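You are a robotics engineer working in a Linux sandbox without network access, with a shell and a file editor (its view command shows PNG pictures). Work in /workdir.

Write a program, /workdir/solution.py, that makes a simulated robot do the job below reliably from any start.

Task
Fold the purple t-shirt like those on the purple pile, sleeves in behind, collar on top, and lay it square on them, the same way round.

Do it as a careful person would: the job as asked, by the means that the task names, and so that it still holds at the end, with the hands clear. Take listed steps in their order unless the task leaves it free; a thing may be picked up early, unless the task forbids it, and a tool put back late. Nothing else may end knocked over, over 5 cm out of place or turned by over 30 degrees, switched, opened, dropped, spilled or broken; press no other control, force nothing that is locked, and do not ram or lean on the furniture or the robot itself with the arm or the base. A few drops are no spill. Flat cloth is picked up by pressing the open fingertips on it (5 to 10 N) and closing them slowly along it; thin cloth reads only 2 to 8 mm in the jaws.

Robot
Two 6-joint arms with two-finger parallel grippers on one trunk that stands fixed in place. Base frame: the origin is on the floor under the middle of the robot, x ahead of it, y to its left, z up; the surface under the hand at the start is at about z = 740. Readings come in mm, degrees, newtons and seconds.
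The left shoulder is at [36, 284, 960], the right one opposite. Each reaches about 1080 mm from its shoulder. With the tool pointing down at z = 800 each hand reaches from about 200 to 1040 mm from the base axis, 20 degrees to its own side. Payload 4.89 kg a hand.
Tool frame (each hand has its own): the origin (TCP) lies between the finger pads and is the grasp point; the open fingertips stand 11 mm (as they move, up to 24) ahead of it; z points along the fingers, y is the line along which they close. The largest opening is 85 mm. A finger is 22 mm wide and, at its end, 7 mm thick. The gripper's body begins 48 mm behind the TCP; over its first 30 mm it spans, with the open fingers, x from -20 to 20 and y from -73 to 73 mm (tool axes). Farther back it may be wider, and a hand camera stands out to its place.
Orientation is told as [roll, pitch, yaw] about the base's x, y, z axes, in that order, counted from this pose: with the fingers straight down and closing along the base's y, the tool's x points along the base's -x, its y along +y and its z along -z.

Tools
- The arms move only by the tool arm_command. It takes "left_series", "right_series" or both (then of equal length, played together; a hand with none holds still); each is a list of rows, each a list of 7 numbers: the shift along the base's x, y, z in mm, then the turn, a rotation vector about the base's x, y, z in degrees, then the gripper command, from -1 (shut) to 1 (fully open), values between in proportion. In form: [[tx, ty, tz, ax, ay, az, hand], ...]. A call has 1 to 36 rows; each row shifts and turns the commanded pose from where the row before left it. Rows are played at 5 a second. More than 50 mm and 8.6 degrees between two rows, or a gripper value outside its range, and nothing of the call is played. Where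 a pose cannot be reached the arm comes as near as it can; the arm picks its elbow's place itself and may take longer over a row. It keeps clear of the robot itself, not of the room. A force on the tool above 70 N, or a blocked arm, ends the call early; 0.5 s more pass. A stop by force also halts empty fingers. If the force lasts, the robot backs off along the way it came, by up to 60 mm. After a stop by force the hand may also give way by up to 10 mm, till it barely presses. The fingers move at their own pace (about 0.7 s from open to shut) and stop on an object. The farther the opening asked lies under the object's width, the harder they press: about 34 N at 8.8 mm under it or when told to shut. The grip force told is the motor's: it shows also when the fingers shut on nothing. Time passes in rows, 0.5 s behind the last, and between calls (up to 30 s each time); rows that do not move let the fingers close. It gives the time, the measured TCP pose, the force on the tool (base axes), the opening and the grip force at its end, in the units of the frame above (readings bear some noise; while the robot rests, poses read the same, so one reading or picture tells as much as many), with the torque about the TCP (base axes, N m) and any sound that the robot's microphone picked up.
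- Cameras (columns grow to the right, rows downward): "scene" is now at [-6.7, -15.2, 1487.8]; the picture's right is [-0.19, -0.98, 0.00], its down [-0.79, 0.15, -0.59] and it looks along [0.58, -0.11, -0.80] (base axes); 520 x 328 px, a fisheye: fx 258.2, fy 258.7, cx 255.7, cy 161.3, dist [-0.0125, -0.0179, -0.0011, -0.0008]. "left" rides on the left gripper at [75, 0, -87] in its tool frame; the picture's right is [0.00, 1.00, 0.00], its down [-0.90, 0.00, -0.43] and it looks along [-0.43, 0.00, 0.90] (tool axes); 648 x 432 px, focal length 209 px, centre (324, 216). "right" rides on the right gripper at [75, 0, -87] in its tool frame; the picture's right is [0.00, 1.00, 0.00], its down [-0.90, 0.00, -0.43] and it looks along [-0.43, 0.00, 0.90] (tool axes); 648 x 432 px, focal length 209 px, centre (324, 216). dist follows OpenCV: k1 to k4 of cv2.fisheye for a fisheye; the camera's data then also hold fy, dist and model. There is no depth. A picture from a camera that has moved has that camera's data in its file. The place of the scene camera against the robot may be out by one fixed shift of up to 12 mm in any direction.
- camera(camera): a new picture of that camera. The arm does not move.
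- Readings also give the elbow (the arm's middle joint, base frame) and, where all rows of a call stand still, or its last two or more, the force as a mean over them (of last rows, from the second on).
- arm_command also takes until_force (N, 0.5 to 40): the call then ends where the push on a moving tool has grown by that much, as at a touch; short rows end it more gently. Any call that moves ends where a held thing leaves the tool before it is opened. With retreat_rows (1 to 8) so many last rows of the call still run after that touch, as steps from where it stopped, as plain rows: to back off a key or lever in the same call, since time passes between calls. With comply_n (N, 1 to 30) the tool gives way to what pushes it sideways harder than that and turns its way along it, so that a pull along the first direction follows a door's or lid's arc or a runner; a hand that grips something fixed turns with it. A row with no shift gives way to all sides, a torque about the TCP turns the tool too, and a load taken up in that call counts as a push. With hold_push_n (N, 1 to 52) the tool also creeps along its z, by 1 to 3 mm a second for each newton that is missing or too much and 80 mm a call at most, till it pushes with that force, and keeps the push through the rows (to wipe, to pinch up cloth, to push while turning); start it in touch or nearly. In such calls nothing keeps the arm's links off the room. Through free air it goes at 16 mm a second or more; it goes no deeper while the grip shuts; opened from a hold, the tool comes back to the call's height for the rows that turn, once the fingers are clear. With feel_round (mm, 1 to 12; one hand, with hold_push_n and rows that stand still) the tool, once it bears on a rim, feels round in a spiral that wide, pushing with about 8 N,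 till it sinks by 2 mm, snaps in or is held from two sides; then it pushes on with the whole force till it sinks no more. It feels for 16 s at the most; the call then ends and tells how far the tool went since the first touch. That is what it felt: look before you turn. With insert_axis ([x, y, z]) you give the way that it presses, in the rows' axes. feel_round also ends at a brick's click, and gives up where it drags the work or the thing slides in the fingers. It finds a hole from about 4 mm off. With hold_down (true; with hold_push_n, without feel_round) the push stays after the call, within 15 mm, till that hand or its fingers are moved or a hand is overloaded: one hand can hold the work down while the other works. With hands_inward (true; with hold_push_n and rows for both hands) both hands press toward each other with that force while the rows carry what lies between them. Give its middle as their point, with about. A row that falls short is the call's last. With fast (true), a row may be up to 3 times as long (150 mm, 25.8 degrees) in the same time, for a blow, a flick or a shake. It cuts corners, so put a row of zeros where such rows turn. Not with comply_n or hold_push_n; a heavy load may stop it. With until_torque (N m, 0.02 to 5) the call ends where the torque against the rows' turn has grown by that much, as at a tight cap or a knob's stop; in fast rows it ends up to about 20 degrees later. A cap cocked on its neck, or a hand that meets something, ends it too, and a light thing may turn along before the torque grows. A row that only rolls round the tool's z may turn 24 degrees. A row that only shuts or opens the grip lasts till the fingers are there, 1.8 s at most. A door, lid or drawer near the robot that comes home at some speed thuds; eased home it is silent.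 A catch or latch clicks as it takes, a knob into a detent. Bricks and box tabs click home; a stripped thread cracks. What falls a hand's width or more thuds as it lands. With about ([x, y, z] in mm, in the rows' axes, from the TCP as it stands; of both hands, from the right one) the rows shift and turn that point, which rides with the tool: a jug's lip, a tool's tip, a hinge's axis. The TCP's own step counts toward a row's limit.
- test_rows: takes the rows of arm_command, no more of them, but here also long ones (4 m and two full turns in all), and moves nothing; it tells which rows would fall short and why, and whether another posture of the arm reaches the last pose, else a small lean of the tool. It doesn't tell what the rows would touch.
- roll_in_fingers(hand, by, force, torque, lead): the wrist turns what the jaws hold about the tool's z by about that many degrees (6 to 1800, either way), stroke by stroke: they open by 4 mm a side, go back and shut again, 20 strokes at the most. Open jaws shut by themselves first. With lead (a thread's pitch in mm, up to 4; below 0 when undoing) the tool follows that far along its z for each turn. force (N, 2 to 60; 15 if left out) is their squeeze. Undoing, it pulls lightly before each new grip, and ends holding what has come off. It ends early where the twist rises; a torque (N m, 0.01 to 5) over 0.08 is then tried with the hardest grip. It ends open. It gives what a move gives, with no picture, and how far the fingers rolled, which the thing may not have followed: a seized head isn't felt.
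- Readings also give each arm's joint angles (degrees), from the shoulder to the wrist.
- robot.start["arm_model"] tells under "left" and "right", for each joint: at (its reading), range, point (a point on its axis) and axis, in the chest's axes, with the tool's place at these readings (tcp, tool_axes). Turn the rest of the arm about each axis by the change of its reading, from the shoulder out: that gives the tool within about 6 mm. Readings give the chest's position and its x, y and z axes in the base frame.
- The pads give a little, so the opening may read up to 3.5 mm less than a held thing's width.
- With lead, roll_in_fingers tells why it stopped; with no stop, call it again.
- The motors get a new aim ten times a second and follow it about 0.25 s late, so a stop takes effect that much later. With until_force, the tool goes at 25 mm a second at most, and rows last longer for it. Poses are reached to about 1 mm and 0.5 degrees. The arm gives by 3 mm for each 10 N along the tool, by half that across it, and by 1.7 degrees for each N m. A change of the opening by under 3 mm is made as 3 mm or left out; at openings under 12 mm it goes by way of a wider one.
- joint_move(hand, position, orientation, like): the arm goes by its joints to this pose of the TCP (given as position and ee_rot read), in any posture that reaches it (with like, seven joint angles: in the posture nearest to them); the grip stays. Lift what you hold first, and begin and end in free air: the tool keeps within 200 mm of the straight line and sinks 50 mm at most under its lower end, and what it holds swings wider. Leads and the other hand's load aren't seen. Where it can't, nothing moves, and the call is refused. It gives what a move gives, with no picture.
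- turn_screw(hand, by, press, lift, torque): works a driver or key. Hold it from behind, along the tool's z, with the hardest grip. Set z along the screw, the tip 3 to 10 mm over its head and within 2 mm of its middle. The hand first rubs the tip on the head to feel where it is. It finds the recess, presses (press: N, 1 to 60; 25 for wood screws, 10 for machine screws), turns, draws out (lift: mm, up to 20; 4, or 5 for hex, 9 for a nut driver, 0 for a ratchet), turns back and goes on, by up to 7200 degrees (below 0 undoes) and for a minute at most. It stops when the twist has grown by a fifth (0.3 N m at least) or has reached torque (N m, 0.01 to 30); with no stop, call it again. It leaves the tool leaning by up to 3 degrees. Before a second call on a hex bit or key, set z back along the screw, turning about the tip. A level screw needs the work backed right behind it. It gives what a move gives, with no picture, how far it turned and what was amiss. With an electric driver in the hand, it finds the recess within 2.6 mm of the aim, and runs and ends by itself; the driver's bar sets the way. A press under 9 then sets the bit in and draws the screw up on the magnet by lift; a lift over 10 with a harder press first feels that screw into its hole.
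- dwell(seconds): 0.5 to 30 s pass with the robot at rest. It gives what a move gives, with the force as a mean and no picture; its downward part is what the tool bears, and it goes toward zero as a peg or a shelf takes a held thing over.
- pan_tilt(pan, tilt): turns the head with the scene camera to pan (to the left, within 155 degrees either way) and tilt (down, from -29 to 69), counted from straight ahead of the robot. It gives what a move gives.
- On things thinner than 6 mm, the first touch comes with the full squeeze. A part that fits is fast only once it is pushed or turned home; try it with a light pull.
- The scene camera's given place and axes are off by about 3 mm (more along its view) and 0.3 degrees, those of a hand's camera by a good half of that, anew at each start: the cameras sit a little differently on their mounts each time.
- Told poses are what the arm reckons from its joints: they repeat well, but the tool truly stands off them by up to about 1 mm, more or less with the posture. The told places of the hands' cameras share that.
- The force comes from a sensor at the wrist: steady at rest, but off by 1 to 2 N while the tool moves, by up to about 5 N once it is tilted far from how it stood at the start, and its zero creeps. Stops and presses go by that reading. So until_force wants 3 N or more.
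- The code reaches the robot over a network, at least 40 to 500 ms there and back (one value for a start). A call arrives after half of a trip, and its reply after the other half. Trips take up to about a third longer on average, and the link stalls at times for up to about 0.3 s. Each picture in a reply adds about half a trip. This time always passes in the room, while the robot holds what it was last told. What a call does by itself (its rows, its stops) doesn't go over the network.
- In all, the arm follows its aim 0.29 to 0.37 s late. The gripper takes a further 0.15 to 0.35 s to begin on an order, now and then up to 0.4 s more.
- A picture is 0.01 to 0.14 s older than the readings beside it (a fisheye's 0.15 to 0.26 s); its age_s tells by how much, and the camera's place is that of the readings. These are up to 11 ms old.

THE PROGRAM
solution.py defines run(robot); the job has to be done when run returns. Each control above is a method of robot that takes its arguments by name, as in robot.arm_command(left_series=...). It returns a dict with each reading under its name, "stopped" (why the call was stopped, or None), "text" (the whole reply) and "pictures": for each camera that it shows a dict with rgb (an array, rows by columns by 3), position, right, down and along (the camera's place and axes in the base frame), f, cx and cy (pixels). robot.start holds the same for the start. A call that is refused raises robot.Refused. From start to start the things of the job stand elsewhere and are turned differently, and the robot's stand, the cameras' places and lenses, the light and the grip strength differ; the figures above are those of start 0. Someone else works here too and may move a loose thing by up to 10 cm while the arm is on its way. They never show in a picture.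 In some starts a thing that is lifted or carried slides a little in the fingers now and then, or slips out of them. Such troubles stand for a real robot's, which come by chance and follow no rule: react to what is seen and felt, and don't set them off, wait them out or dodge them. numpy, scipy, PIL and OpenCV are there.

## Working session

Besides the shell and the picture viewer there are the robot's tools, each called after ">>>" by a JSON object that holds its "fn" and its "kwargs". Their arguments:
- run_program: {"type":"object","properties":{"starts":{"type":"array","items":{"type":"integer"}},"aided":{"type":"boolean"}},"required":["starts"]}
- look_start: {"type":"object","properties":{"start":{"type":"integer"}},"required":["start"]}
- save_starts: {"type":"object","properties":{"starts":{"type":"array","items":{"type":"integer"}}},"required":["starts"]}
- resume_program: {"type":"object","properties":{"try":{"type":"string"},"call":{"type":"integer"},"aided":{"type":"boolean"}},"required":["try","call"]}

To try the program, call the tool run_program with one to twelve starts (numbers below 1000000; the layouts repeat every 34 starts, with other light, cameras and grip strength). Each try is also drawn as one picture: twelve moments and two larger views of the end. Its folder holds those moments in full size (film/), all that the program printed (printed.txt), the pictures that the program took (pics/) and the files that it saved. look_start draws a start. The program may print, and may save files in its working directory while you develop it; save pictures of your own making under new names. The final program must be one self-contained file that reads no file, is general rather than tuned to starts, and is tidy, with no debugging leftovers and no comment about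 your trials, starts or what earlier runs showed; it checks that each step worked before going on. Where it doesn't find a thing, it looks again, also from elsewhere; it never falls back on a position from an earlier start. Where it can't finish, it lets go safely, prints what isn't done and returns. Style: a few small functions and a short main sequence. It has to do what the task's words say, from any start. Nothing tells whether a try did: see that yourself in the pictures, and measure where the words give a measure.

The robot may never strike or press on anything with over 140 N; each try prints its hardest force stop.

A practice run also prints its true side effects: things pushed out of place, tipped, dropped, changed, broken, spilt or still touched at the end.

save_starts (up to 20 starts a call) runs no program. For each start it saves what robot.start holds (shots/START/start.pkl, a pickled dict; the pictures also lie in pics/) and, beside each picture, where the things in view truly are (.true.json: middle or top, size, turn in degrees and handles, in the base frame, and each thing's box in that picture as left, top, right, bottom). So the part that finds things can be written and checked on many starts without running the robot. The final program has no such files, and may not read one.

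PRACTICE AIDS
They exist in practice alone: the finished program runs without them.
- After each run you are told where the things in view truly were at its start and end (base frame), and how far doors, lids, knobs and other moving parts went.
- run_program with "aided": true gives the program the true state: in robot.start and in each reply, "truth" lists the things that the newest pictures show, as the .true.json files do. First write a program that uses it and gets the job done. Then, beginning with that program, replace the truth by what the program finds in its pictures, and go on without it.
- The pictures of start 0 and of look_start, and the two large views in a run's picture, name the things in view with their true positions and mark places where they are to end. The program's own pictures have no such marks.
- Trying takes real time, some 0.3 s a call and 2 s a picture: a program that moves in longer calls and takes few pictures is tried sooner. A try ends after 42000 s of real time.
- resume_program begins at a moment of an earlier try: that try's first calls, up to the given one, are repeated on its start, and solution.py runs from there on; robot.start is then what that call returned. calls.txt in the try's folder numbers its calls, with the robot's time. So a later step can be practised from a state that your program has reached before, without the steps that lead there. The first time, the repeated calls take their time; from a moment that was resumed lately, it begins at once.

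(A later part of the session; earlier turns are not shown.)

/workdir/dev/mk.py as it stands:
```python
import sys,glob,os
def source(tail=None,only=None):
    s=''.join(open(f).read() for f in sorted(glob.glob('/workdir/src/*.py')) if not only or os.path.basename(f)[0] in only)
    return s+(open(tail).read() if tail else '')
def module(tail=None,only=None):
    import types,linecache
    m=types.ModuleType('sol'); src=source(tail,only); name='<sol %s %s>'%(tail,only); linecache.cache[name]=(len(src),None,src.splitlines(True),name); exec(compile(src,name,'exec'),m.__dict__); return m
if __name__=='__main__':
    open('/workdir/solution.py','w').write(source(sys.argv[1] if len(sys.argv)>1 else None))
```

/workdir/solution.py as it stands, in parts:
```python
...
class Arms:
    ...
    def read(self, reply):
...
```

```bash
cd /workdir; cat src/d_arms.py src/e_plan.py
```

```text
# ---------------------------------------------------------------- the arms

SIDE = {"left": 1, "right": -1}
BASE = {hand: np.array([60.0, 420.0 * side]) for hand, side in SIDE.items()}
SHOULDER_Z, UPPER_ARM, FOREARM, WRIST_OFFSET, HAND_LENGTH, FINGERTIP = 960.0, 425.0, 392.0, 134.0, 264.0, 22.0
ARM_SPAN = (170.0, 803.0)
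UPRIGHT_REACH = 895.0
FULL_REACH = 1035.0


class Pose(namedtuple("Pose", "point yaw lean opening")):
    """Where the fingertips are, the hand's turn, the way it leans (degrees along x and y), the jaws' opening."""

    def rotation(self):
        return (Rotation.from_rotvec([self.lean[1], -self.lean[0], 0], degrees=True)
                * Rotation.from_euler("z", self.yaw, degrees=True))

    def pointing(self):
        angle = np.radians(np.linalg.norm(self.lean))
        return np.append(unit(self.lean) * np.sin(angle), -np.cos(angle))

    def tcp(self):
        return self.point - FINGERTIP * self.pointing()

    def blend(self, other, part):
        return Pose(*(a + (b - a) * part for a, b in zip(self[:3], other[:3])), other.opening)

    def shifted(self, x=0.0, y=0.0, z=0.0):
        return self._replace(point=self.point + (x, y, z))


def arm_heading(hand, point):
    """The direction of the upright plane in which the arm lies when its wrist is over the point."""
    offset = point[:2] - BASE[hand]
    return bearing(offset) + SIDE[hand] * np.degrees(np.arcsin(WRIST_OFFSET / max(np.linalg.norm(offset), 140)))


def arm_span(hand, pose):
    """How far the forearm's end has to be from the shoulder for this pose."""
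    pointing = pose.pointing()
    wrist = pose.point - HAND_LENGTH * pointing
    outward = along(arm_heading(hand, wrist))
    wrist = wrist - 100 * unit(np.cross(pointing, np.append(across(outward), 0)))
    return np.hypot(max((wrist[:2] - BASE[hand]) @ outward, 0), wrist[2] - SHOULDER_Z)


def reaching(hand, spot, height, yaw, opening=0.0, lean=(0, 0), outward=None):
    """The pose at that height over the table, leaning otherwise than asked only where the arm's length needs it."""
    point = np.append(spot, TABLE_Z + height)
    heading = arm_heading(hand, point)
    asked = Pose(point, heading + np.clip(yaw - heading, -160, 160), np.asarray(lean, float), opening)
    most = np.interp(height, [0, 150], [40, 70]) * np.sign(arm_span(hand, asked) - ARM_SPAN[0])
    utmost = asked._replace(lean=most * along(heading if outward is None else outward))
    poses = (asked.blend(utmost, part) for part in np.linspace(0, 1, 36))
    return next((pose for pose in poses if ARM_SPAN[0] <= arm_span(hand, pose) <= ARM_SPAN[1]), utmost)


def pinching(hand, spot, closing, opening, others, dip=0.0):
    """Both fingertips on the table, closing along the given line if reach allows, the camera away from others."""
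    heading = arm_heading(hand, spot)
    distance = np.linalg.norm(spot - BASE[hand])
    liked, freedom = heading, np.interp(distance, [UPRIGHT_REACH, FULL_REACH], [60, 10])
    if distance < UPRIGHT_REACH:
        inward = sum(200 * unit(other - spot) / np.linalg.norm(other - spot) for other in others)
        liked, freedom = heading + np.clip(wrap(bearing(along(heading) + 2 * inward) - heading), -60, 60), 90
    yaw = liked + np.clip(wrap(bearing(closing) + 90 - liked, 180), -freedom, freedom)
    pose = reaching(hand, spot, 0, yaw, opening, dip * closing, outward=yaw)
    return pose.shifted(z=11 * np.sin(np.radians(np.linalg.norm(pose.lean))))


def between(start, end, part):
    """The hands' poses part of the way along; two hands swing round each other instead of cutting the corner."""
    poses = {hand: start[hand].blend(end[hand], part) for hand in start}
    if len(poses) == 2:
        first, now, last = ((p["left"].point - p["right"].point)[:2] for p in (start, poses, end))
        missing = unit(now) * np.interp(part, [0, 1], np.linalg.norm([first, last], axis=1)) - now
        poses = {hand: pose.shifted(*SIDE[hand] * missing / 2) for hand, pose in poses.items()}
    return poses


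def rows_between(start, end, step):
    """The fewest rows that take the hands from start to end by at most step mm a row."""
    for count in itertools.count(1):
        path = [between(start, end, i / count) for i in range(count + 1)]
        rows = {hand: np.array([[*(b.tcp() - a.tcp()), *(b.rotation() * a.rotation().inv()).as_rotvec(degrees=True),
                                 b.opening / 42.5 - 1] for a, b in itertools.pairwise(p[hand] for p in path)])
                for hand in start}
        every = np.vstack(list(rows.values()))
        turn = max(abs(end[hand].yaw - start[hand].yaw) for hand in start) / count
        if np.linalg.norm(every[:, :3], axis=1).max() <= step and max(turn, *np.linalg.norm(every[:, 3:6], axis=1)) <= 8:
            return rows


class Arms:
    """Moves the two hands through poses and keeps track of where they are."""

    def __init__(self, robot):
        self.robot = robot
        self.pan = None
        self.pose = {}
        for hand in HANDS:
            opening = robot.start[hand + "_opening"]
            self.pose[hand] = Pose(None, 0.0, None, min(opening, 85.0) if opening > 15 else 0.0)
        self.read(robot.start)

    def read(self, reply):
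        self.reply = reply
        for hand, last in self.pose.items():
            rotation = Rotation.from_euler("xyz", reply[hand + "_ee_rot"], degrees=True)
            pointing = rotation.apply([0, 0, -1])
            lean = unit(pointing[:2]) * np.degrees(np.arccos(min(1.0, -pointing[2])))
            upright = Rotation.from_rotvec([lean[1], -lean[0], 0], degrees=True).inv() * rotation
            point = reply[hand + "_position"] + FINGERTIP * pointing
            heading = arm_heading(hand, point)
            yaw = heading + wrap(upright.as_rotvec(degrees=True)[2] - heading)
            self.pose[hand] = Pose(point, yaw, lean, last.opening)

    def play(self, series, **options):
        """Sends rows for the hands named; tells whether all of them were played."""
        for first in range(0, len(next(iter(series.values()))), 36):
            part = {hand + "_series": np.array(rows[first:first + 36], float).tolist() for hand, rows in series.items()}
            self.read(self.robot.arm_command(**part, **options))
            for hand in series:
                self.pose[hand] = self.pose[hand]._replace(opening=(part[hand + "_series"][-1][6] + 1) * 42.5)
            if self.reply["stopped"]:
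                return False
        return True

    def move(self, *stops, step=48.0, **options):
        """Takes the hands through the stops, each a pose for one or both of them."""
        at = {hand: self.pose[hand] for hand in HANDS if any(hand in stop for stop in stops)}
        legs = []
        for stop in stops:
            legs.append(rows_between(at, {**at, **stop}, step))
            at.update(stop)
        return self.play({hand: np.vstack([leg[hand] for leg in legs]) for hand in at}, **options)

    def jaws(self, hands, openings, **options):
        """Rows that stand still, one for each opening."""
        return self.play({hand: [[0] * 6 + [opening / 42.5 - 1] for opening in openings] for hand in hands}, **options)

    def to(self, spots, height, turn=0.0, lean=(0, 0)):
        """A stop with the hands over these spots at one height or one each, their jaws as they are."""
        return {hand: reaching(hand, spot, level, self.pose[hand].yaw + turn, self.pose[hand].opening, lean)
                for (hand, spot), level in zip(spots.items(), np.broadcast_to(height, len(spots)))}

    def spots(self, hands=HANDS):
        return {hand: self.pose[hand].point[:2] for hand in hands}

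    def turn_to(self, spots):
        """The turn of the line through both hands when they go to these spots."""
        now = self.spots()
        return wrap(bearing(spots["left"] - spots["right"]) - bearing(now["left"] - now["right"]))

    def holding(self):
        return [hand for hand in HANDS if self.pose[hand].opening == 0 and self.reply[hand + "_opening"] > 0.8]

    def face(self, spot):
        """Turns the head to the spot, unless it is well in view already."""
        if abs(self.pan - bearing(spot)) > 20:
            self.turn_head(bearing(spot))

    def turn_head(self, pan):
        self.pan = float(pan)
        self.robot.pan_tilt(pan=self.pan, tilt=47)

    def picture(self, camera):
        return self.robot.camera(camera=camera)["pictures"][camera]



# ---------------------------------------------------------------- where to work

TOO_AWKWARD = 8.0
FOLD_LINE = 107.0
CORNER = 82.0
SLIDES = (0, 75, 150, 225, 300)
GIRTH = np.array([105, 105, 145, 100, 55, 55, 60, 60], np.float32)


def strain(hand, spots, reach=FULL_REACH):
    """How awkward it is for the hand to reach the spots: nothing when near, a lot when it cannot."""
    distance = np.linalg.norm(spots - BASE[hand], axis=-1)
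    return ((np.maximum(distance - reach + 160, 0) / 160) ** 2 + np.maximum(distance - reach, 0) / 2
            + np.maximum(330 - distance, 0) / 20)


def skeleton(hand, spots, height):
    """Points along the arm, from the shoulder to the gripper, with the hand over the spots."""
    offset = ((spots - BASE[hand]) @ (1, 1j)).astype(np.complex64)
    distance = np.maximum(np.abs(offset), 250)
    outward = offset / distance * np.exp(1j * SIDE[hand] * np.arcsin(WRIST_OFFSET / distance))
    tip = np.sqrt(distance ** 2 - WRIST_OFFSET ** 2) + 1j * np.float32(TABLE_Z + height - SHOULDER_Z)
    wrist = tip - 100 + 1j * np.float32(HAND_LENGTH)
    span = np.minimum(np.abs(wrist), ARM_SPAN[1])
    wrist = wrist / np.abs(wrist) * span
    elbow = UPPER_ARM * wrist / span * np.exp(1j * np.arccos((UPPER_ARM ** 2 + span ** 2 - FOREARM ** 2) / (2 * UPPER_ARM * span)))
    in_plane = np.stack([elbow / 3, elbow * 2 / 3, elbow, (elbow + wrist) / 2, wrist, wrist, wrist + 100, (wrist + 100 + tip) / 2], -1)
    inward = np.float32([1, 1, 1, 0, 0, 1, 1, 1]) * WRIST_OFFSET * SIDE[hand]
    return np.complex64(BASE[hand] @ (1, 1j)) + outward[..., None] * (in_plane.real - 1j * inward), in_plane.imag


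def clearance(left, right, height=0):
    """The gap between the arms with their hands over these spots."""
    (a, a_up), (b, b_up) = skeleton("left", left, height), skeleton("right", right, height)
    gaps = np.hypot(np.abs(a[..., None] - b[..., None, :]), a_up[..., None] - b_up[..., None, :])
    return (gaps - GIRTH[:, None] - GIRTH).min((-1, -2))


def pair_strain(left, right, height=0, reach=FULL_REACH):
    """The same for both hands at once, which also have to keep clear of each other's arms."""
    gap = clearance(left, right, height)
    return (strain("left", left, reach) + strain("right", right, reach)
            + (np.maximum(25 - gap, 0) / 25) ** 2 + np.maximum(-gap, 0) / 2)


def either_way(first, second):
    return np.minimum(pair_strain(first, second), pair_strain(second, first))


def hands_for(first, second):
    """The hands that take two spots, shared out the easier way."""
    return HANDS if pair_strain(first, second) <= pair_strain(second, first) else HANDS[::-1]


class Bench:
    """The table and the pile on it."""

    def __init__(self, table, pile):
        self.table, self.pile = table, pile
        own = np.mgrid[-table.length / 2:table.length / 2:25, -table.width / 2:table.width / 2:25]
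        spots = table.place(own.reshape(2, -1).T)
        self.spots = spots[np.minimum(strain("left", spots), strain("right", spots)) < 30]
        self.plans = {(hand, side): self.plan_folds(hand, side) for hand in HANDS for side in (1, -1)}

    def crowding(self, spots):
        """The cost of cloth lying at the spots: nothing when well on the table and clear of the pile."""
        clear = np.minimum(-self.table.outside(spots) - 15, self.pile.outside(spots) - 35)
        return (np.clip(60 - clear, 0, 60) / 60) ** 2 + np.maximum(-clear, 0) / 10

    def cover(self, at, lengthwise, crosswise):
        """The cost of cloth covering a rectangle of own coordinates."""
        return sum(self.crowding(at(a, b)) for a in np.linspace(*lengthwise, 3) for b in np.linspace(*crosswise, 3))

    def best(self, headings, cost):
        """The least cost and its frame; cost gets a heading and a function that places own coordinates."""
        found = []
        for heading in headings:
            costs = cost(heading, lambda *own: Box(self.spots, heading).place(own))
            found.append((costs.min(), Box(self.spots[costs.argmin()], heading)))
        return min(found, key=lambda entry: entry[0])

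    def halving(self, at, slide):
        """The cost of sliding a strip along itself, collar first, and folding it in half there."""
        def corners(lengthwise, height=0):
            return pair_strain(at(lengthwise, -CORNER), at(lengthwise, CORNER), height)
        return (corners(425) + corners(410 + slide, 75) + 2 * corners(25 + slide) + slide / 200
                + self.cover(at, (slide, slide + 235), (-FOLD_LINE, FOLD_LINE)))

    def plan_folds(self, shoulder_hand, side):
        """Where to lay the shirt face down, that side still open, so that all further folds are within reach."""
        def cost(heading, at):
            def ends(upper, lower, height=0):
                pair = at(upper[0], upper[1] * side), at(lower[0], lower[1] * side)
                return pair_strain(*pair[::SIDE[shoulder_hand]], height)
            return (ends((412, 250), (14, 250), 350) + ends((412, -FOLD_LINE), (14, -FOLD_LINE))
                    + ends((350, 245), (12, 157)) + ends((350, -10), (12, 75))
                    + np.min([self.halving(at, slide) for slide in SLIDES[::2]], 0)
                    + 2 * self.cover(at, (0, 445), (-FOLD_LINE * side, 169 * side)) + 2 * self.crowding(at(360, 256 * side))
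                    + (wrap(heading + 180 - self.pile.heading) / 120) ** 2)
        return self.best(180 - SIDE[shoulder_hand] * np.arange(0, 81, 10), cost)

    def drawback(self, shoulder_hand, sides=(1, -1)):
        """How much worse than need be the folding goes with the shoulder in that hand."""
        return min(self.plans[shoulder_hand, side][0] for side in sides) - min(cost for cost, _ in self.plans.values())

    def side_strain(self, shoulder, hem):
        """How awkward it is to take a side of the shirt by its two ends and to go on from there."""
        return np.minimum(pair_strain(shoulder, hem) + self.drawback("left"), pair_strain(hem, shoulder) + self.drawback("right"))
```

```bash
cd /workdir; cat src/f_steps.py src/g_spread.py; python3 dev/mk.py dev/tail.py; python3 -c "import ast;ast.parse(open('solution.py').read())"
```

```text
# ---------------------------------------------------------------- looking

def survey(arms):
    """Finds the table and the pile, turning the head until it has."""
    pictures = list(arms.robot.start["pictures"].values())
    for pan in (0, -40, 40):
        arms.turn_head(pan)
        pictures.insert(0, arms.picture("scene"))
        table = find_table(pictures)
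        pile = next(filter(None, (find_pile(picture, np.array([600.0, 0.0]), 800) for picture in pictures)), None)
        if table and pile:
            return Bench(table, pile)
        stand_back(arms, HANDS)
    raise GiveUp("the table or the pile was not found")


def stand_back(arms, hands):
    arms.move({hand: reaching(hand, BASE[hand] + (380, 30 * SIDE[hand]), 420, 0, 85) for hand in hands})


def locate(arms, bench):
    """Roughly where the loose shirt lies, as the head's camera sees it."""
    grid = Grid((800, 0), 900, 5.0)
    free = (bench.pile.outside(grid.points) > 40) & (bench.table.outside(grid.points) < 0)
    for pan in (None, -40, 40):
        if pan:
            stand_back(arms, HANDS)
            arms.turn_head(pan)
        cloth, _ = cloth_masks(grid.view(arms.picture("scene"), TABLE_Z + 15), grid.step)
        for part in blobs(cloth & free, 6000 / grid.step ** 2):
            return grid.points[part].mean(0)
    raise GiveUp("the loose shirt was not found")


def overhead(hand, spot, height):
    """The pose from which the hand's camera looks down on the spot and on what lies inward of it."""
    offset = spot - BASE[hand]
    spot = BASE[hand] + unit(offset) * np.clip(np.linalg.norm(offset), 330, 870)
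    return reaching(hand, spot, height, -90 * SIDE[hand], 85)


def look(arms, bench, centre, thickness=4):
    """The loose shirt from above, with both hands' cameras."""
    for _ in range(4):
        arms.move({hand: overhead(hand, centre + (0, 130 * SIDE[hand]), 430) for hand in HANDS})
        bench.pile = find_pile(arms.picture("scene"), bench.pile.centre, 150) or bench.pile
        sight = sight_of([arms.picture(hand) for hand in HANDS], bench, centre, thickness)
        if sight and abs(sight.centre[1] - centre[1]) < 120:
            return sight
        centre = sight.centre if sight else locate(arms, bench)
    raise GiveUp("the loose shirt was not found")


def print_faces_robot(arms):
    """Whether the head's camera sees the print on the shirt that hangs between the hands."""
    picture = arms.picture("scene")
    below = (arms.pose["left"].point + arms.pose["right"].point) / 2 - (0, 0, 170)
    pixel = project(picture, below[None])[0, ::-1]
    purple = is_purple(picture["rgb"])
    parts = blobs(morph(purple, cv2.MORPH_OPEN, 1), 300)
    if not parts:
        raise Trouble("no shirt hangs between the hands")
    shirt = min(parts, key=lambda part: np.linalg.norm(np.argwhere(part) - pixel, axis=1).min())
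    redness, _, brightness = colours(picture["rgb"])
    pale = (redness < np.median(redness[shirt]) - 0.15) & (brightness > np.median(brightness[shirt]) + 0.4)
    count = (pale & ~purple & ndimage.binary_fill_holes(morph(shirt, cv2.MORPH_CLOSE, 4))).sum()
    say("print pixels", count)
    return count > 100


# ---------------------------------------------------------------- handling cloth

def pinch(arms, grips, opening=40.0, thickness=6.0, push=7, dip=0.0):
    """Presses open fingertips on the cloth and closes them; grips gives each hand its spot and closing line."""
    poses = {hand: pinching(hand, spot, closing, opening, [grips[other][0] for other in grips if other != hand], dip)
             for hand, (spot, closing) in grips.items()}
    above = {hand: reaching(hand, pose.point[:2], 120, pose.yaw, opening) for hand, pose in poses.items()}
    if not arms.move(above, {hand: pose.shifted(z=thickness + 2) for hand, pose in poses.items()}):
        raise Trouble("the hands were stopped on their way to the cloth")
    arms.jaws(poses, [opening] * 3 + [0], hold_push_n=push, insert_axis=[0, 0, -1])
    if len(arms.holding()) < len(grips):
        raise Missed("a pinch missed the cloth")


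def carry(arms, *stops, **options):
    """A move with cloth in the hands, which has to be there still at its end."""
    held = arms.holding()
    if not arms.move(*stops, **options) or arms.holding() != held:
        raise Trouble("the cloth slipped, or a hand was stopped")


def release(arms, hands, opening=34.0):
    """Opens the jaws, draws the fingers back along themselves and lifts them."""
    arms.jaws(hands, [opening])
    back = {hand: arms.pose[hand].shifted(*-35 * arms.pose[hand].pointing()) for hand in hands}
    arms.move(back, {hand: reaching(hand, pose.point[:2], pose.point[2] - TABLE_Z + 80, pose.yaw, opening)
                     for hand, pose in back.items()})


def lay_strip(arms, bench, hand):
    """Hangs the shirt from one hand and lays it out in a line, both ends within reach."""
    def cost(heading, at):
        return (strain(hand, at(0, 0)) + strain(hand, at(500, 0), 930) + either_way(at(0, 0), at(480, 0))
                + bench.cover(at, (0, 500), (-90, 90)))
    _, frame = bench.best(range(0, 360, 20), cost)
    carry(arms, arms.to(arms.spots([hand]), max(250, arms.pose[hand].point[2] - TABLE_Z)),
          *(arms.to({hand: frame.place((a, 0))}, height) for a, height in ((500, 590), (60, 60), (0, 15))))
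    release(arms, [hand])
    return frame.place((250, 0))


def let_go(arms, bench):
    """Puts down whatever is still held after a step has failed, and lifts the hands."""
    for _ in range(3):
        held = arms.holding()
        aloft = [hand for hand in held if arms.pose[hand].point[2] > TABLE_Z + 100]
        try:
            if len(aloft) == 1:
                free = [hand for hand in HANDS if hand not in aloft]
                release(arms, free)
                stand_back(arms, free)
                lay_strip(arms, bench, aloft[0])
            else:
                if aloft:
                    carry(arms, arms.to(arms.spots(), 70))
                release(arms, HANDS)
            return
        except Trouble:
            continue
    release(arms, HANDS)




# ---------------------------------------------------------------- spreading

# How the shirt hangs when taken at two places: its depth, and how far it stands out beside the hands.
Hang = namedtuple("Hang", "depth margin")
BY_SIDE, BY_HEM, BY_ENDS = Hang(400, 50), Hang(450, 90), Hang(330, 0)


def holds(bench, sight, frame):
    """The ways to hang the shirt by two points of its outline, the most promising first."""
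    found = [(20, BY_ENDS, dict(zip(hands_for(*sight.ends()), sight.ends())))]
    own = frame.own(sight.points)
    at_hem = own[own[:, 0] < 90, 1]
    if sight.support(frame) > 280 and sight.area > 65000 and len(at_hem) and np.ptp(at_hem) > 220:
        corners = [sight.nearest(frame.place((-45, 215 * side))) for side in (1, -1)]
        gaps = np.linalg.norm(frame.own(corners) - np.multiply(HEM_CORNER, [(1, 1), (1, -1)]), axis=1)
        for side, corner, gap in zip((1, -1), corners, gaps):
            wanted = frame.place((SHOULDER[0], SHOULDER[1] * side))
            shoulder = sight.nearest(wanted)
            if max(gap, np.linalg.norm(shoulder - wanted)) < (80 if sight.area > 108000 else 22):
                for hands in (HANDS, HANDS[::-1]):
                    points = dict(zip(hands, (shoulder, corner)))
                    rank = gap / 20 + pair_strain(points["left"], points["right"]) / 4 + min(bench.drawback(hands[0]), 12)
                    found.append((rank, BY_SIDE, points))
        if gaps.min() < 40 and gaps.max() < 140:
            found.append((9, BY_HEM, dict(zip(hands_for(*corners), corners))))
    return [entry[1:] for entry in sorted(found, key=lambda entry: entry[0])]


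def hang_up(arms, bench, height):
    """Lifts the shirt in front of the head's camera and draws it just taut; gives the distance of the hands."""
    width = np.linalg.norm(np.subtract(*arms.spots().values()))
    _, frame = bench.best(range(-15, 16, 15), lambda heading, at: (
        pair_strain(at(0, 230), at(0, -230), height, 980) + bench.cover(at, (-60, 60), (-230, 230))
        + (np.linalg.norm(at(0, 0) - (620, 100), axis=-1) / 200) ** 2))
    close, wide = ({hand: frame.place((0, SIDE[hand] * distance / 2)) for hand in HANDS} for distance in (width - 15, 620))
    carry(arms, arms.to(arms.spots(), 150), arms.to(close, height, arms.turn_to(close)))
    arms.face(frame.centre)
    arms.move(arms.to(wide, height), step=12, until_force=3.5)
    if len(arms.holding()) < 2:
        raise Trouble("the cloth slipped")
    return np.linalg.norm(np.subtract(*arms.spots().values())) - 8


def next_strain(bench, hang, at, side):
    """How awkward the next hold is likely to be once the shirt is laid out."""
    if hang is BY_SIDE:
        return pair_strain(at(255, 200 * side), at(255, -200 * side))
    if hang is BY_HEM:
        return np.mean([bench.side_strain(at(410, 135 * edge), at(0, 160 * edge)) for edge in (1, -1)], 0)
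    return np.mean([either_way(at(0, 230 * edge), at(310, 120 * edge)) for edge in (1, -1)], 0)


def lay_out(arms, bench, hang, width, sides):
    """Lays the hanging shirt down, trailing behind the hands; side 1 trails it away from the robot."""
    half, start, plans = width / 2, hang.depth + 20, []
    for side in sides:
        def cost(heading, at):
            return (pair_strain(at(0, side * half), at(0, -side * half))
                    + pair_strain(at(start, side * half), at(start, -side * half), start, 1000)
                    + bench.cover(at, (0, hang.depth), (-half - hang.margin, half + hang.margin))
                    + next_strain(bench, hang, at, side))
        plans.append((*bench.best(range(30 - 90 * side, 151 - 90 * side, 15), cost), side))
    least, frame, side = min(plans, key=lambda plan: plan[0])
    say("lay", round(least, 1), frame, side, width)
    path = [({hand: frame.place((a, side * SIDE[hand] * half)) for hand in HANDS}, height)
            for a, height in ((start, start + 20), (start, start + 20), (70, 35), (0, 10))]
    turn = arms.turn_to(path[0][0])
    carry(arms, *(arms.to(spots, height, turn) for spots, height in path), step=42)
    release(arms, HANDS)
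    return frame.place((hang.depth / 2, 0))


def spread_once(arms, bench, sight, frame):
    """Takes the shirt up by two places and lays it out more open than it was; gives where it then lies."""
    for hang, points in holds(bench, sight, frame):
        grips = {hand: sight.grip(point) for hand, point in points.items()}
        left, right = (grips[hand][0] for hand in HANDS)
        say("hold", hang.depth, np.round([left, right]).ravel(), frame.own([left, right]).round().ravel(), pair_strain(left, right))
        if pair_strain(left, right) < TOO_AWKWARD and np.linalg.norm(left - right) > 175:
            pinch(arms, grips)
            width = hang_up(arms, bench, hang.depth + 60)
            sides = (1, -1) if hang is not BY_SIDE else (-1,) if print_faces_robot(arms) else (1,)
            return lay_out(arms, bench, hang, width, sides)
    grips = [(hand, sight.grip(point)) for point in sight.ends() for hand in HANDS]
    hand, grip = min(grips, key=lambda entry: strain(entry[0], entry[1][0]))
    stand_back(arms, [other for other in HANDS if other != hand])
    pinch(arms, {hand: grip})
    return lay_strip(arms, bench, hand)
```

>>> {"fn": "run_program", "kwargs": {"starts": [0,2,4,5,8,11,15,17,22,24,26,30], "aided": true}}

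```text
start 0: the program ran to its end; ended at 290 s after 118 calls; force stops 0; side effects: none; picture: runs/012_start0/film.png
truly, at the start (base frame, mm): purple t-shirt middle [530.0, -15.0, 766.0], its own corners (two of the hem, then the upper outer ends) [[435.0, 20.0, 742.0], [568.0, -80.0, 742.0], [583.0, -57.0, 756.0], [497.0, 57.0, 741.0]], the middle of its top edge [645.0, -64.0, 748.0], 20% lying open; folded purple t-shirt middle [500.0, -315.0, 771.0], turned -76.0 degrees; folded purple t-shirt middle [511.0, -302.0, 750.0], turned -78.0 degrees
truly, at the end (base frame, mm): purple t-shirt middle [454.0, -349.0, 790.0], its own corners (two of the hem, then the upper outer ends) [[553.0, -182.0, 784.0], [598.0, -375.0, 793.0], [500.0, -414.0, 803.0], [366.0, -308.0, 741.0]], the middle of its top edge [509.0, -413.0, 818.0], 33% lying open; folded purple t-shirt middle [500.0, -315.0, 771.0], turned -76.0 degrees

start 2: the program ran to its end; ended at 148 s after 62 calls; force stops 0; side effects: none; picture: runs/012_start2/film.png
truly, at the start (base frame, mm): purple t-shirt middle [455.0, 121.0, 766.0], its own corners (two of the hem, then the upper outer ends) [[360.0, 154.0, 742.0], [494.0, 56.0, 742.0], [509.0, 80.0, 756.0], [421.0, 192.0, 741.0]], the middle of its top edge [571.0, 74.0, 748.0], 20% lying open; folded purple t-shirt middle [473.0, -192.0, 771.0], turned -86.0 degrees; folded purple t-shirt middle [484.0, -185.0, 750.0], turned -88.0 degrees
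truly, at the end (base frame, mm): purple t-shirt middle [703.0, 250.0, 750.0], its own corners (two of the hem, then the upper outer ends) [[736.0, 532.0, 742.0], [708.0, 450.0, 768.0], [589.0, 91.0, 746.0], [539.0, 256.0, 752.0]], the middle of its top edge [711.0, 42.0, 742.0], 41% lying open
Not done: the shirt could not be folded

start 4: the program ran to its end; ended at 126 s after 60 calls; force stops 0; side effects: none; picture: runs/012_start4/film.png
truly, at the start (base frame, mm): purple t-shirt middle [476.0, 45.0, 766.0], its own corners (two of the hem, then the upper outer ends) [[382.0, 81.0, 742.0], [513.0, -21.0, 742.0], [529.0, 2.0, 756.0], [444.0, 116.0, 741.0]], the middle of its top edge [590.0, -6.0, 748.0], 20% lying open; folded purple t-shirt middle [482.0, -256.0, 771.0], turned -71.0 degrees; folded purple t-shirt middle [491.0, -243.0, 750.0], turned -74.0 degrees
truly, at the end (base frame, mm): purple t-shirt middle [561.0, 154.0, 749.0], its own corners (two of the hem, then the upper outer ends) [[300.0, 142.0, 763.0], [406.0, 279.0, 742.0], [731.0, 200.0, 762.0], [621.0, -53.0, 746.0]], the middle of its top edge [767.0, 124.0, 757.0], 59% lying open
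Not done: the shirt could not be folded

start 5: the program ran to its end; ended at 155 s after 68 calls; force stops 0; side effects: none; picture: runs/012_start5/film.png
truly, at the start (base frame, mm): purple t-shirt middle [498.0, 50.0, 766.0], its own corners (two of the hem, then the upper outer ends) [[411.0, 100.0, 742.0], [525.0, -21.0, 742.0], [544.0, -1.0, 756.0], [478.0, 125.0, 741.0]], the middle of its top edge [603.0, -18.0, 748.0], 20% lying open; folded purple t-shirt middle [550.0, -241.0, 771.0], turned -91.0 degrees; folded purple t-shirt middle [559.0, -239.0, 750.0], turned -94.0 degrees
truly, at the end (base frame, mm): purple t-shirt middle [618.0, 187.0, 745.0], its own corners (two of the hem, then the upper outer ends) [[696.0, 468.0, 744.0], [825.0, 317.0, 755.0], [518.0, 81.0, 755.0], [374.0, 256.0, 754.0]], the middle of its top edge [500.0, 8.0, 742.0], 75% lying open
Not done: the shirt could not be folded

start 8: the program ran to its end; ended at 139 s after 65 calls; force stops 0; side effects: none; picture: runs/012_start8/film.png
truly, at the start (base frame, mm): purple t-shirt middle [492.0, 39.0, 766.0], its own corners (two of the hem, then the upper outer ends) [[402.0, 85.0, 742.0], [522.0, -30.0, 742.0], [540.0, -9.0, 756.0], [468.0, 114.0, 741.0]], the middle of its top edge [600.0, -23.0, 748.0], 20% lying open; folded purple t-shirt middle [490.0, -215.0, 771.0], turned -81.0 degrees; folded purple t-shirt middle [501.0, -203.0, 750.0], turned -83.0 degrees
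truly, at the end (base frame, mm): purple t-shirt middle [552.0, 328.0, 747.0], its own corners (two of the hem, then the upper outer ends) [[373.0, 102.0, 757.0], [635.0, 93.0, 742.0], [738.0, 359.0, 741.0], [556.0, 424.0, 760.0]], the middle of its top edge [579.0, 551.0, 751.0], 72% lying open
Not done: the shirt could not be folded

start 11: the program ran to its end; ended at 136 s after 67 calls; force stops 0; side effects: none; picture: runs/012_start11/film.png
truly, at the start (base frame, mm): purple t-shirt middle [553.0, 52.0, 766.0], its own corners (two of the hem, then the upper outer ends) [[459.0, 88.0, 742.0], [590.0, -14.0, 742.0], [606.0, 9.0, 756.0], [521.0, 124.0, 741.0]], the middle of its top edge [667.0, 2.0, 748.0], 20% lying open; folded purple t-shirt middle [498.0, -263.0, 771.0], turned -79.0 degrees; folded purple t-shirt middle [509.0, -250.0, 750.0], turned -82.0 degrees
truly, at the end (base frame, mm): purple t-shirt middle [587.0, 184.0, 747.0], its own corners (two of the hem, then the upper outer ends) [[636.0, 429.0, 742.0], [803.0, 319.0, 744.0], [515.0, 88.0, 759.0], [362.0, 242.0, 754.0]], the middle of its top edge [488.0, -2.0, 742.0], 76% lying open
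Not done: the shirt could not be folded

start 15: the program ran to its end; ended at 146 s after 68 calls; force stops 0; side effects: none; picture: runs/012_start15/film.png
truly, at the start (base frame, mm): purple t-shirt middle [626.0, 40.0, 766.0], its own corners (two of the hem, then the upper outer ends) [[530.0, 70.0, 742.0], [668.0, -23.0, 742.0], [681.0, 1.0, 756.0], [590.0, 109.0, 741.0]], the middle of its top edge [743.0, -3.0, 748.0], 20% lying open; folded purple t-shirt middle [505.0, -250.0, 771.0], turned -86.0 degrees; folded purple t-shirt middle [516.0, -243.0, 750.0], turned -89.0 degrees
truly, at the end (base frame, mm): purple t-shirt middle [770.0, 186.0, 747.0], its own corners (two of the hem, then the upper outer ends) [[946.0, 418.0, 742.0], [663.0, 449.0, 750.0], [572.0, 102.0, 741.0], [792.0, 68.0, 741.0]], the middle of its top edge [787.0, -34.0, 742.0], 72% lying open
Not done: the shirt could not be folded

start 17: the program ran to its end; ended at 166 s after 76 calls; force stops 0; side effects: none; picture: runs/012_start17/film.png
truly, at the start (base frame, mm): purple t-shirt middle [453.0, -42.0, 766.0], its own corners (two of the hem, then the upper outer ends) [[391.0, 37.0, 742.0], [452.0, -117.0, 742.0], [477.0, -105.0, 756.0], [463.0, 36.0, 741.0]], the middle of its top edge [526.0, -143.0, 748.0], 20% lying open; folded purple t-shirt middle [546.0, -356.0, 771.0], turned -86.0 degrees; folded purple t-shirt middle [557.0, -348.0, 750.0], turned -88.0 degrees
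truly, at the end (base frame, mm): purple t-shirt middle [501.0, 120.0, 749.0], its own corners (two of the hem, then the upper outer ends) [[729.0, 198.0, 748.0], [697.0, 52.0, 742.0], [438.0, -69.0, 741.0], [369.0, 149.0, 745.0]], the middle of its top edge [298.0, 132.0, 742.0], 69% lying open
Not done: the shirt could not be folded

start 22: the program ran to its end; ended at 157 s after 65 calls; force stops 0; side effects: none; picture: runs/012_start22/film.png
truly, at the start (base frame, mm): purple t-shirt middle [463.0, -64.0, 766.0], its own corners (two of the hem, then the upper outer ends) [[382.0, -4.0, 742.0], [481.0, -137.0, 742.0], [502.0, -119.0, 756.0], [451.0, 14.0, 741.0]], the middle of its top edge [560.0, -143.0, 748.0], 20% lying open; folded purple t-shirt middle [449.0, -336.0, 771.0], turned -94.0 degrees; folded purple t-shirt middle [458.0, -336.0, 750.0], turned -97.0 degrees
truly, at the end (base frame, mm): purple t-shirt middle [723.0, 104.0, 747.0], its own corners (two of the hem, then the upper outer ends) [[486.0, -19.0, 742.0], [674.0, -162.0, 747.0], [805.0, 200.0, 751.0], [593.0, 256.0, 741.0]], the middle of its top edge [847.0, 259.0, 743.0], 75% lying open
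Not done: the shirt could not be folded

start 24: the program ran to its end; ended at 181 s after 76 calls; force stops 0; side effects: none; picture: runs/012_start24/film.png
truly, at the start (base frame, mm): purple t-shirt middle [511.0, -109.0, 766.0], its own corners (two of the hem, then the upper outer ends) [[424.0, -58.0, 742.0], [537.0, -180.0, 742.0], [556.0, -160.0, 756.0], [492.0, -33.0, 741.0]], the middle of its top edge [616.0, -178.0, 748.0], 20% lying open; folded purple t-shirt middle [534.0, -361.0, 771.0], turned -92.0 degrees; folded purple t-shirt middle [543.0, -360.0, 750.0], turned -95.0 degrees
truly, at the end (base frame, mm): purple t-shirt middle [565.0, 66.0, 745.0], its own corners (two of the hem, then the upper outer ends) [[819.0, 3.0, 753.0], [715.0, -177.0, 749.0], [349.0, -72.0, 743.0], [461.0, 108.0, 756.0]], the middle of its top edge [392.0, 204.0, 742.0], 76% lying open
Not done: the shirt could not be folded

start 26: the program ran to its end; ended at 161 s after 65 calls; force stops 0; side effects: none; picture: runs/012_start26/film.png
truly, at the start (base frame, mm): purple t-shirt middle [421.0, 61.0, 766.0], its own corners (two of the hem, then the upper outer ends) [[330.0, 105.0, 742.0], [453.0, -7.0, 742.0], [470.0, 15.0, 756.0], [395.0, 135.0, 741.0]], the middle of its top edge [531.0, 3.0, 748.0], 20% lying open; folded purple t-shirt middle [447.0, -252.0, 771.0], turned -103.0 degrees; folded purple t-shirt middle [457.0, -255.0, 750.0], turned -106.0 degrees
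truly, at the end (base frame, mm): purple t-shirt middle [509.0, 228.0, 745.0], its own corners (two of the hem, then the upper outer ends) [[757.0, 351.0, 742.0], [530.0, 515.0, 754.0], [434.0, 138.0, 750.0], [655.0, 30.0, 741.0]], the middle of its top edge [374.0, 66.0, 742.0], 81% lying open
Not done: the shirt could not be folded

start 30: the program ran to its end; ended at 221 s after 103 calls; force stops 0; side effects: none; picture: runs/012_start30/film.png
truly, at the start (base frame, mm): purple t-shirt middle [396.0, 16.0, 766.0], its own corners (two of the hem, then the upper outer ends) [[326.0, 88.0, 742.0], [403.0, -59.0, 742.0], [427.0, -45.0, 756.0], [397.0, 94.0, 741.0]], the middle of its top edge [479.0, -77.0, 748.0], 20% lying open; folded purple t-shirt middle [499.0, -325.0, 771.0], turned -83.0 degrees; folded purple t-shirt middle [511.0, -315.0, 750.0], turned -85.0 degrees
truly, at the end (base frame, mm): purple t-shirt middle [680.0, 68.0, 748.0], its own corners (two of the hem, then the upper outer ends) [[778.0, 337.0, 742.0], [598.0, 253.0, 742.0], [600.0, -125.0, 745.0], [542.0, 117.0, 752.0]], the middle of its top edge [694.0, -113.0, 761.0], 54% lying open
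Not done: the shirt could not be folded
```

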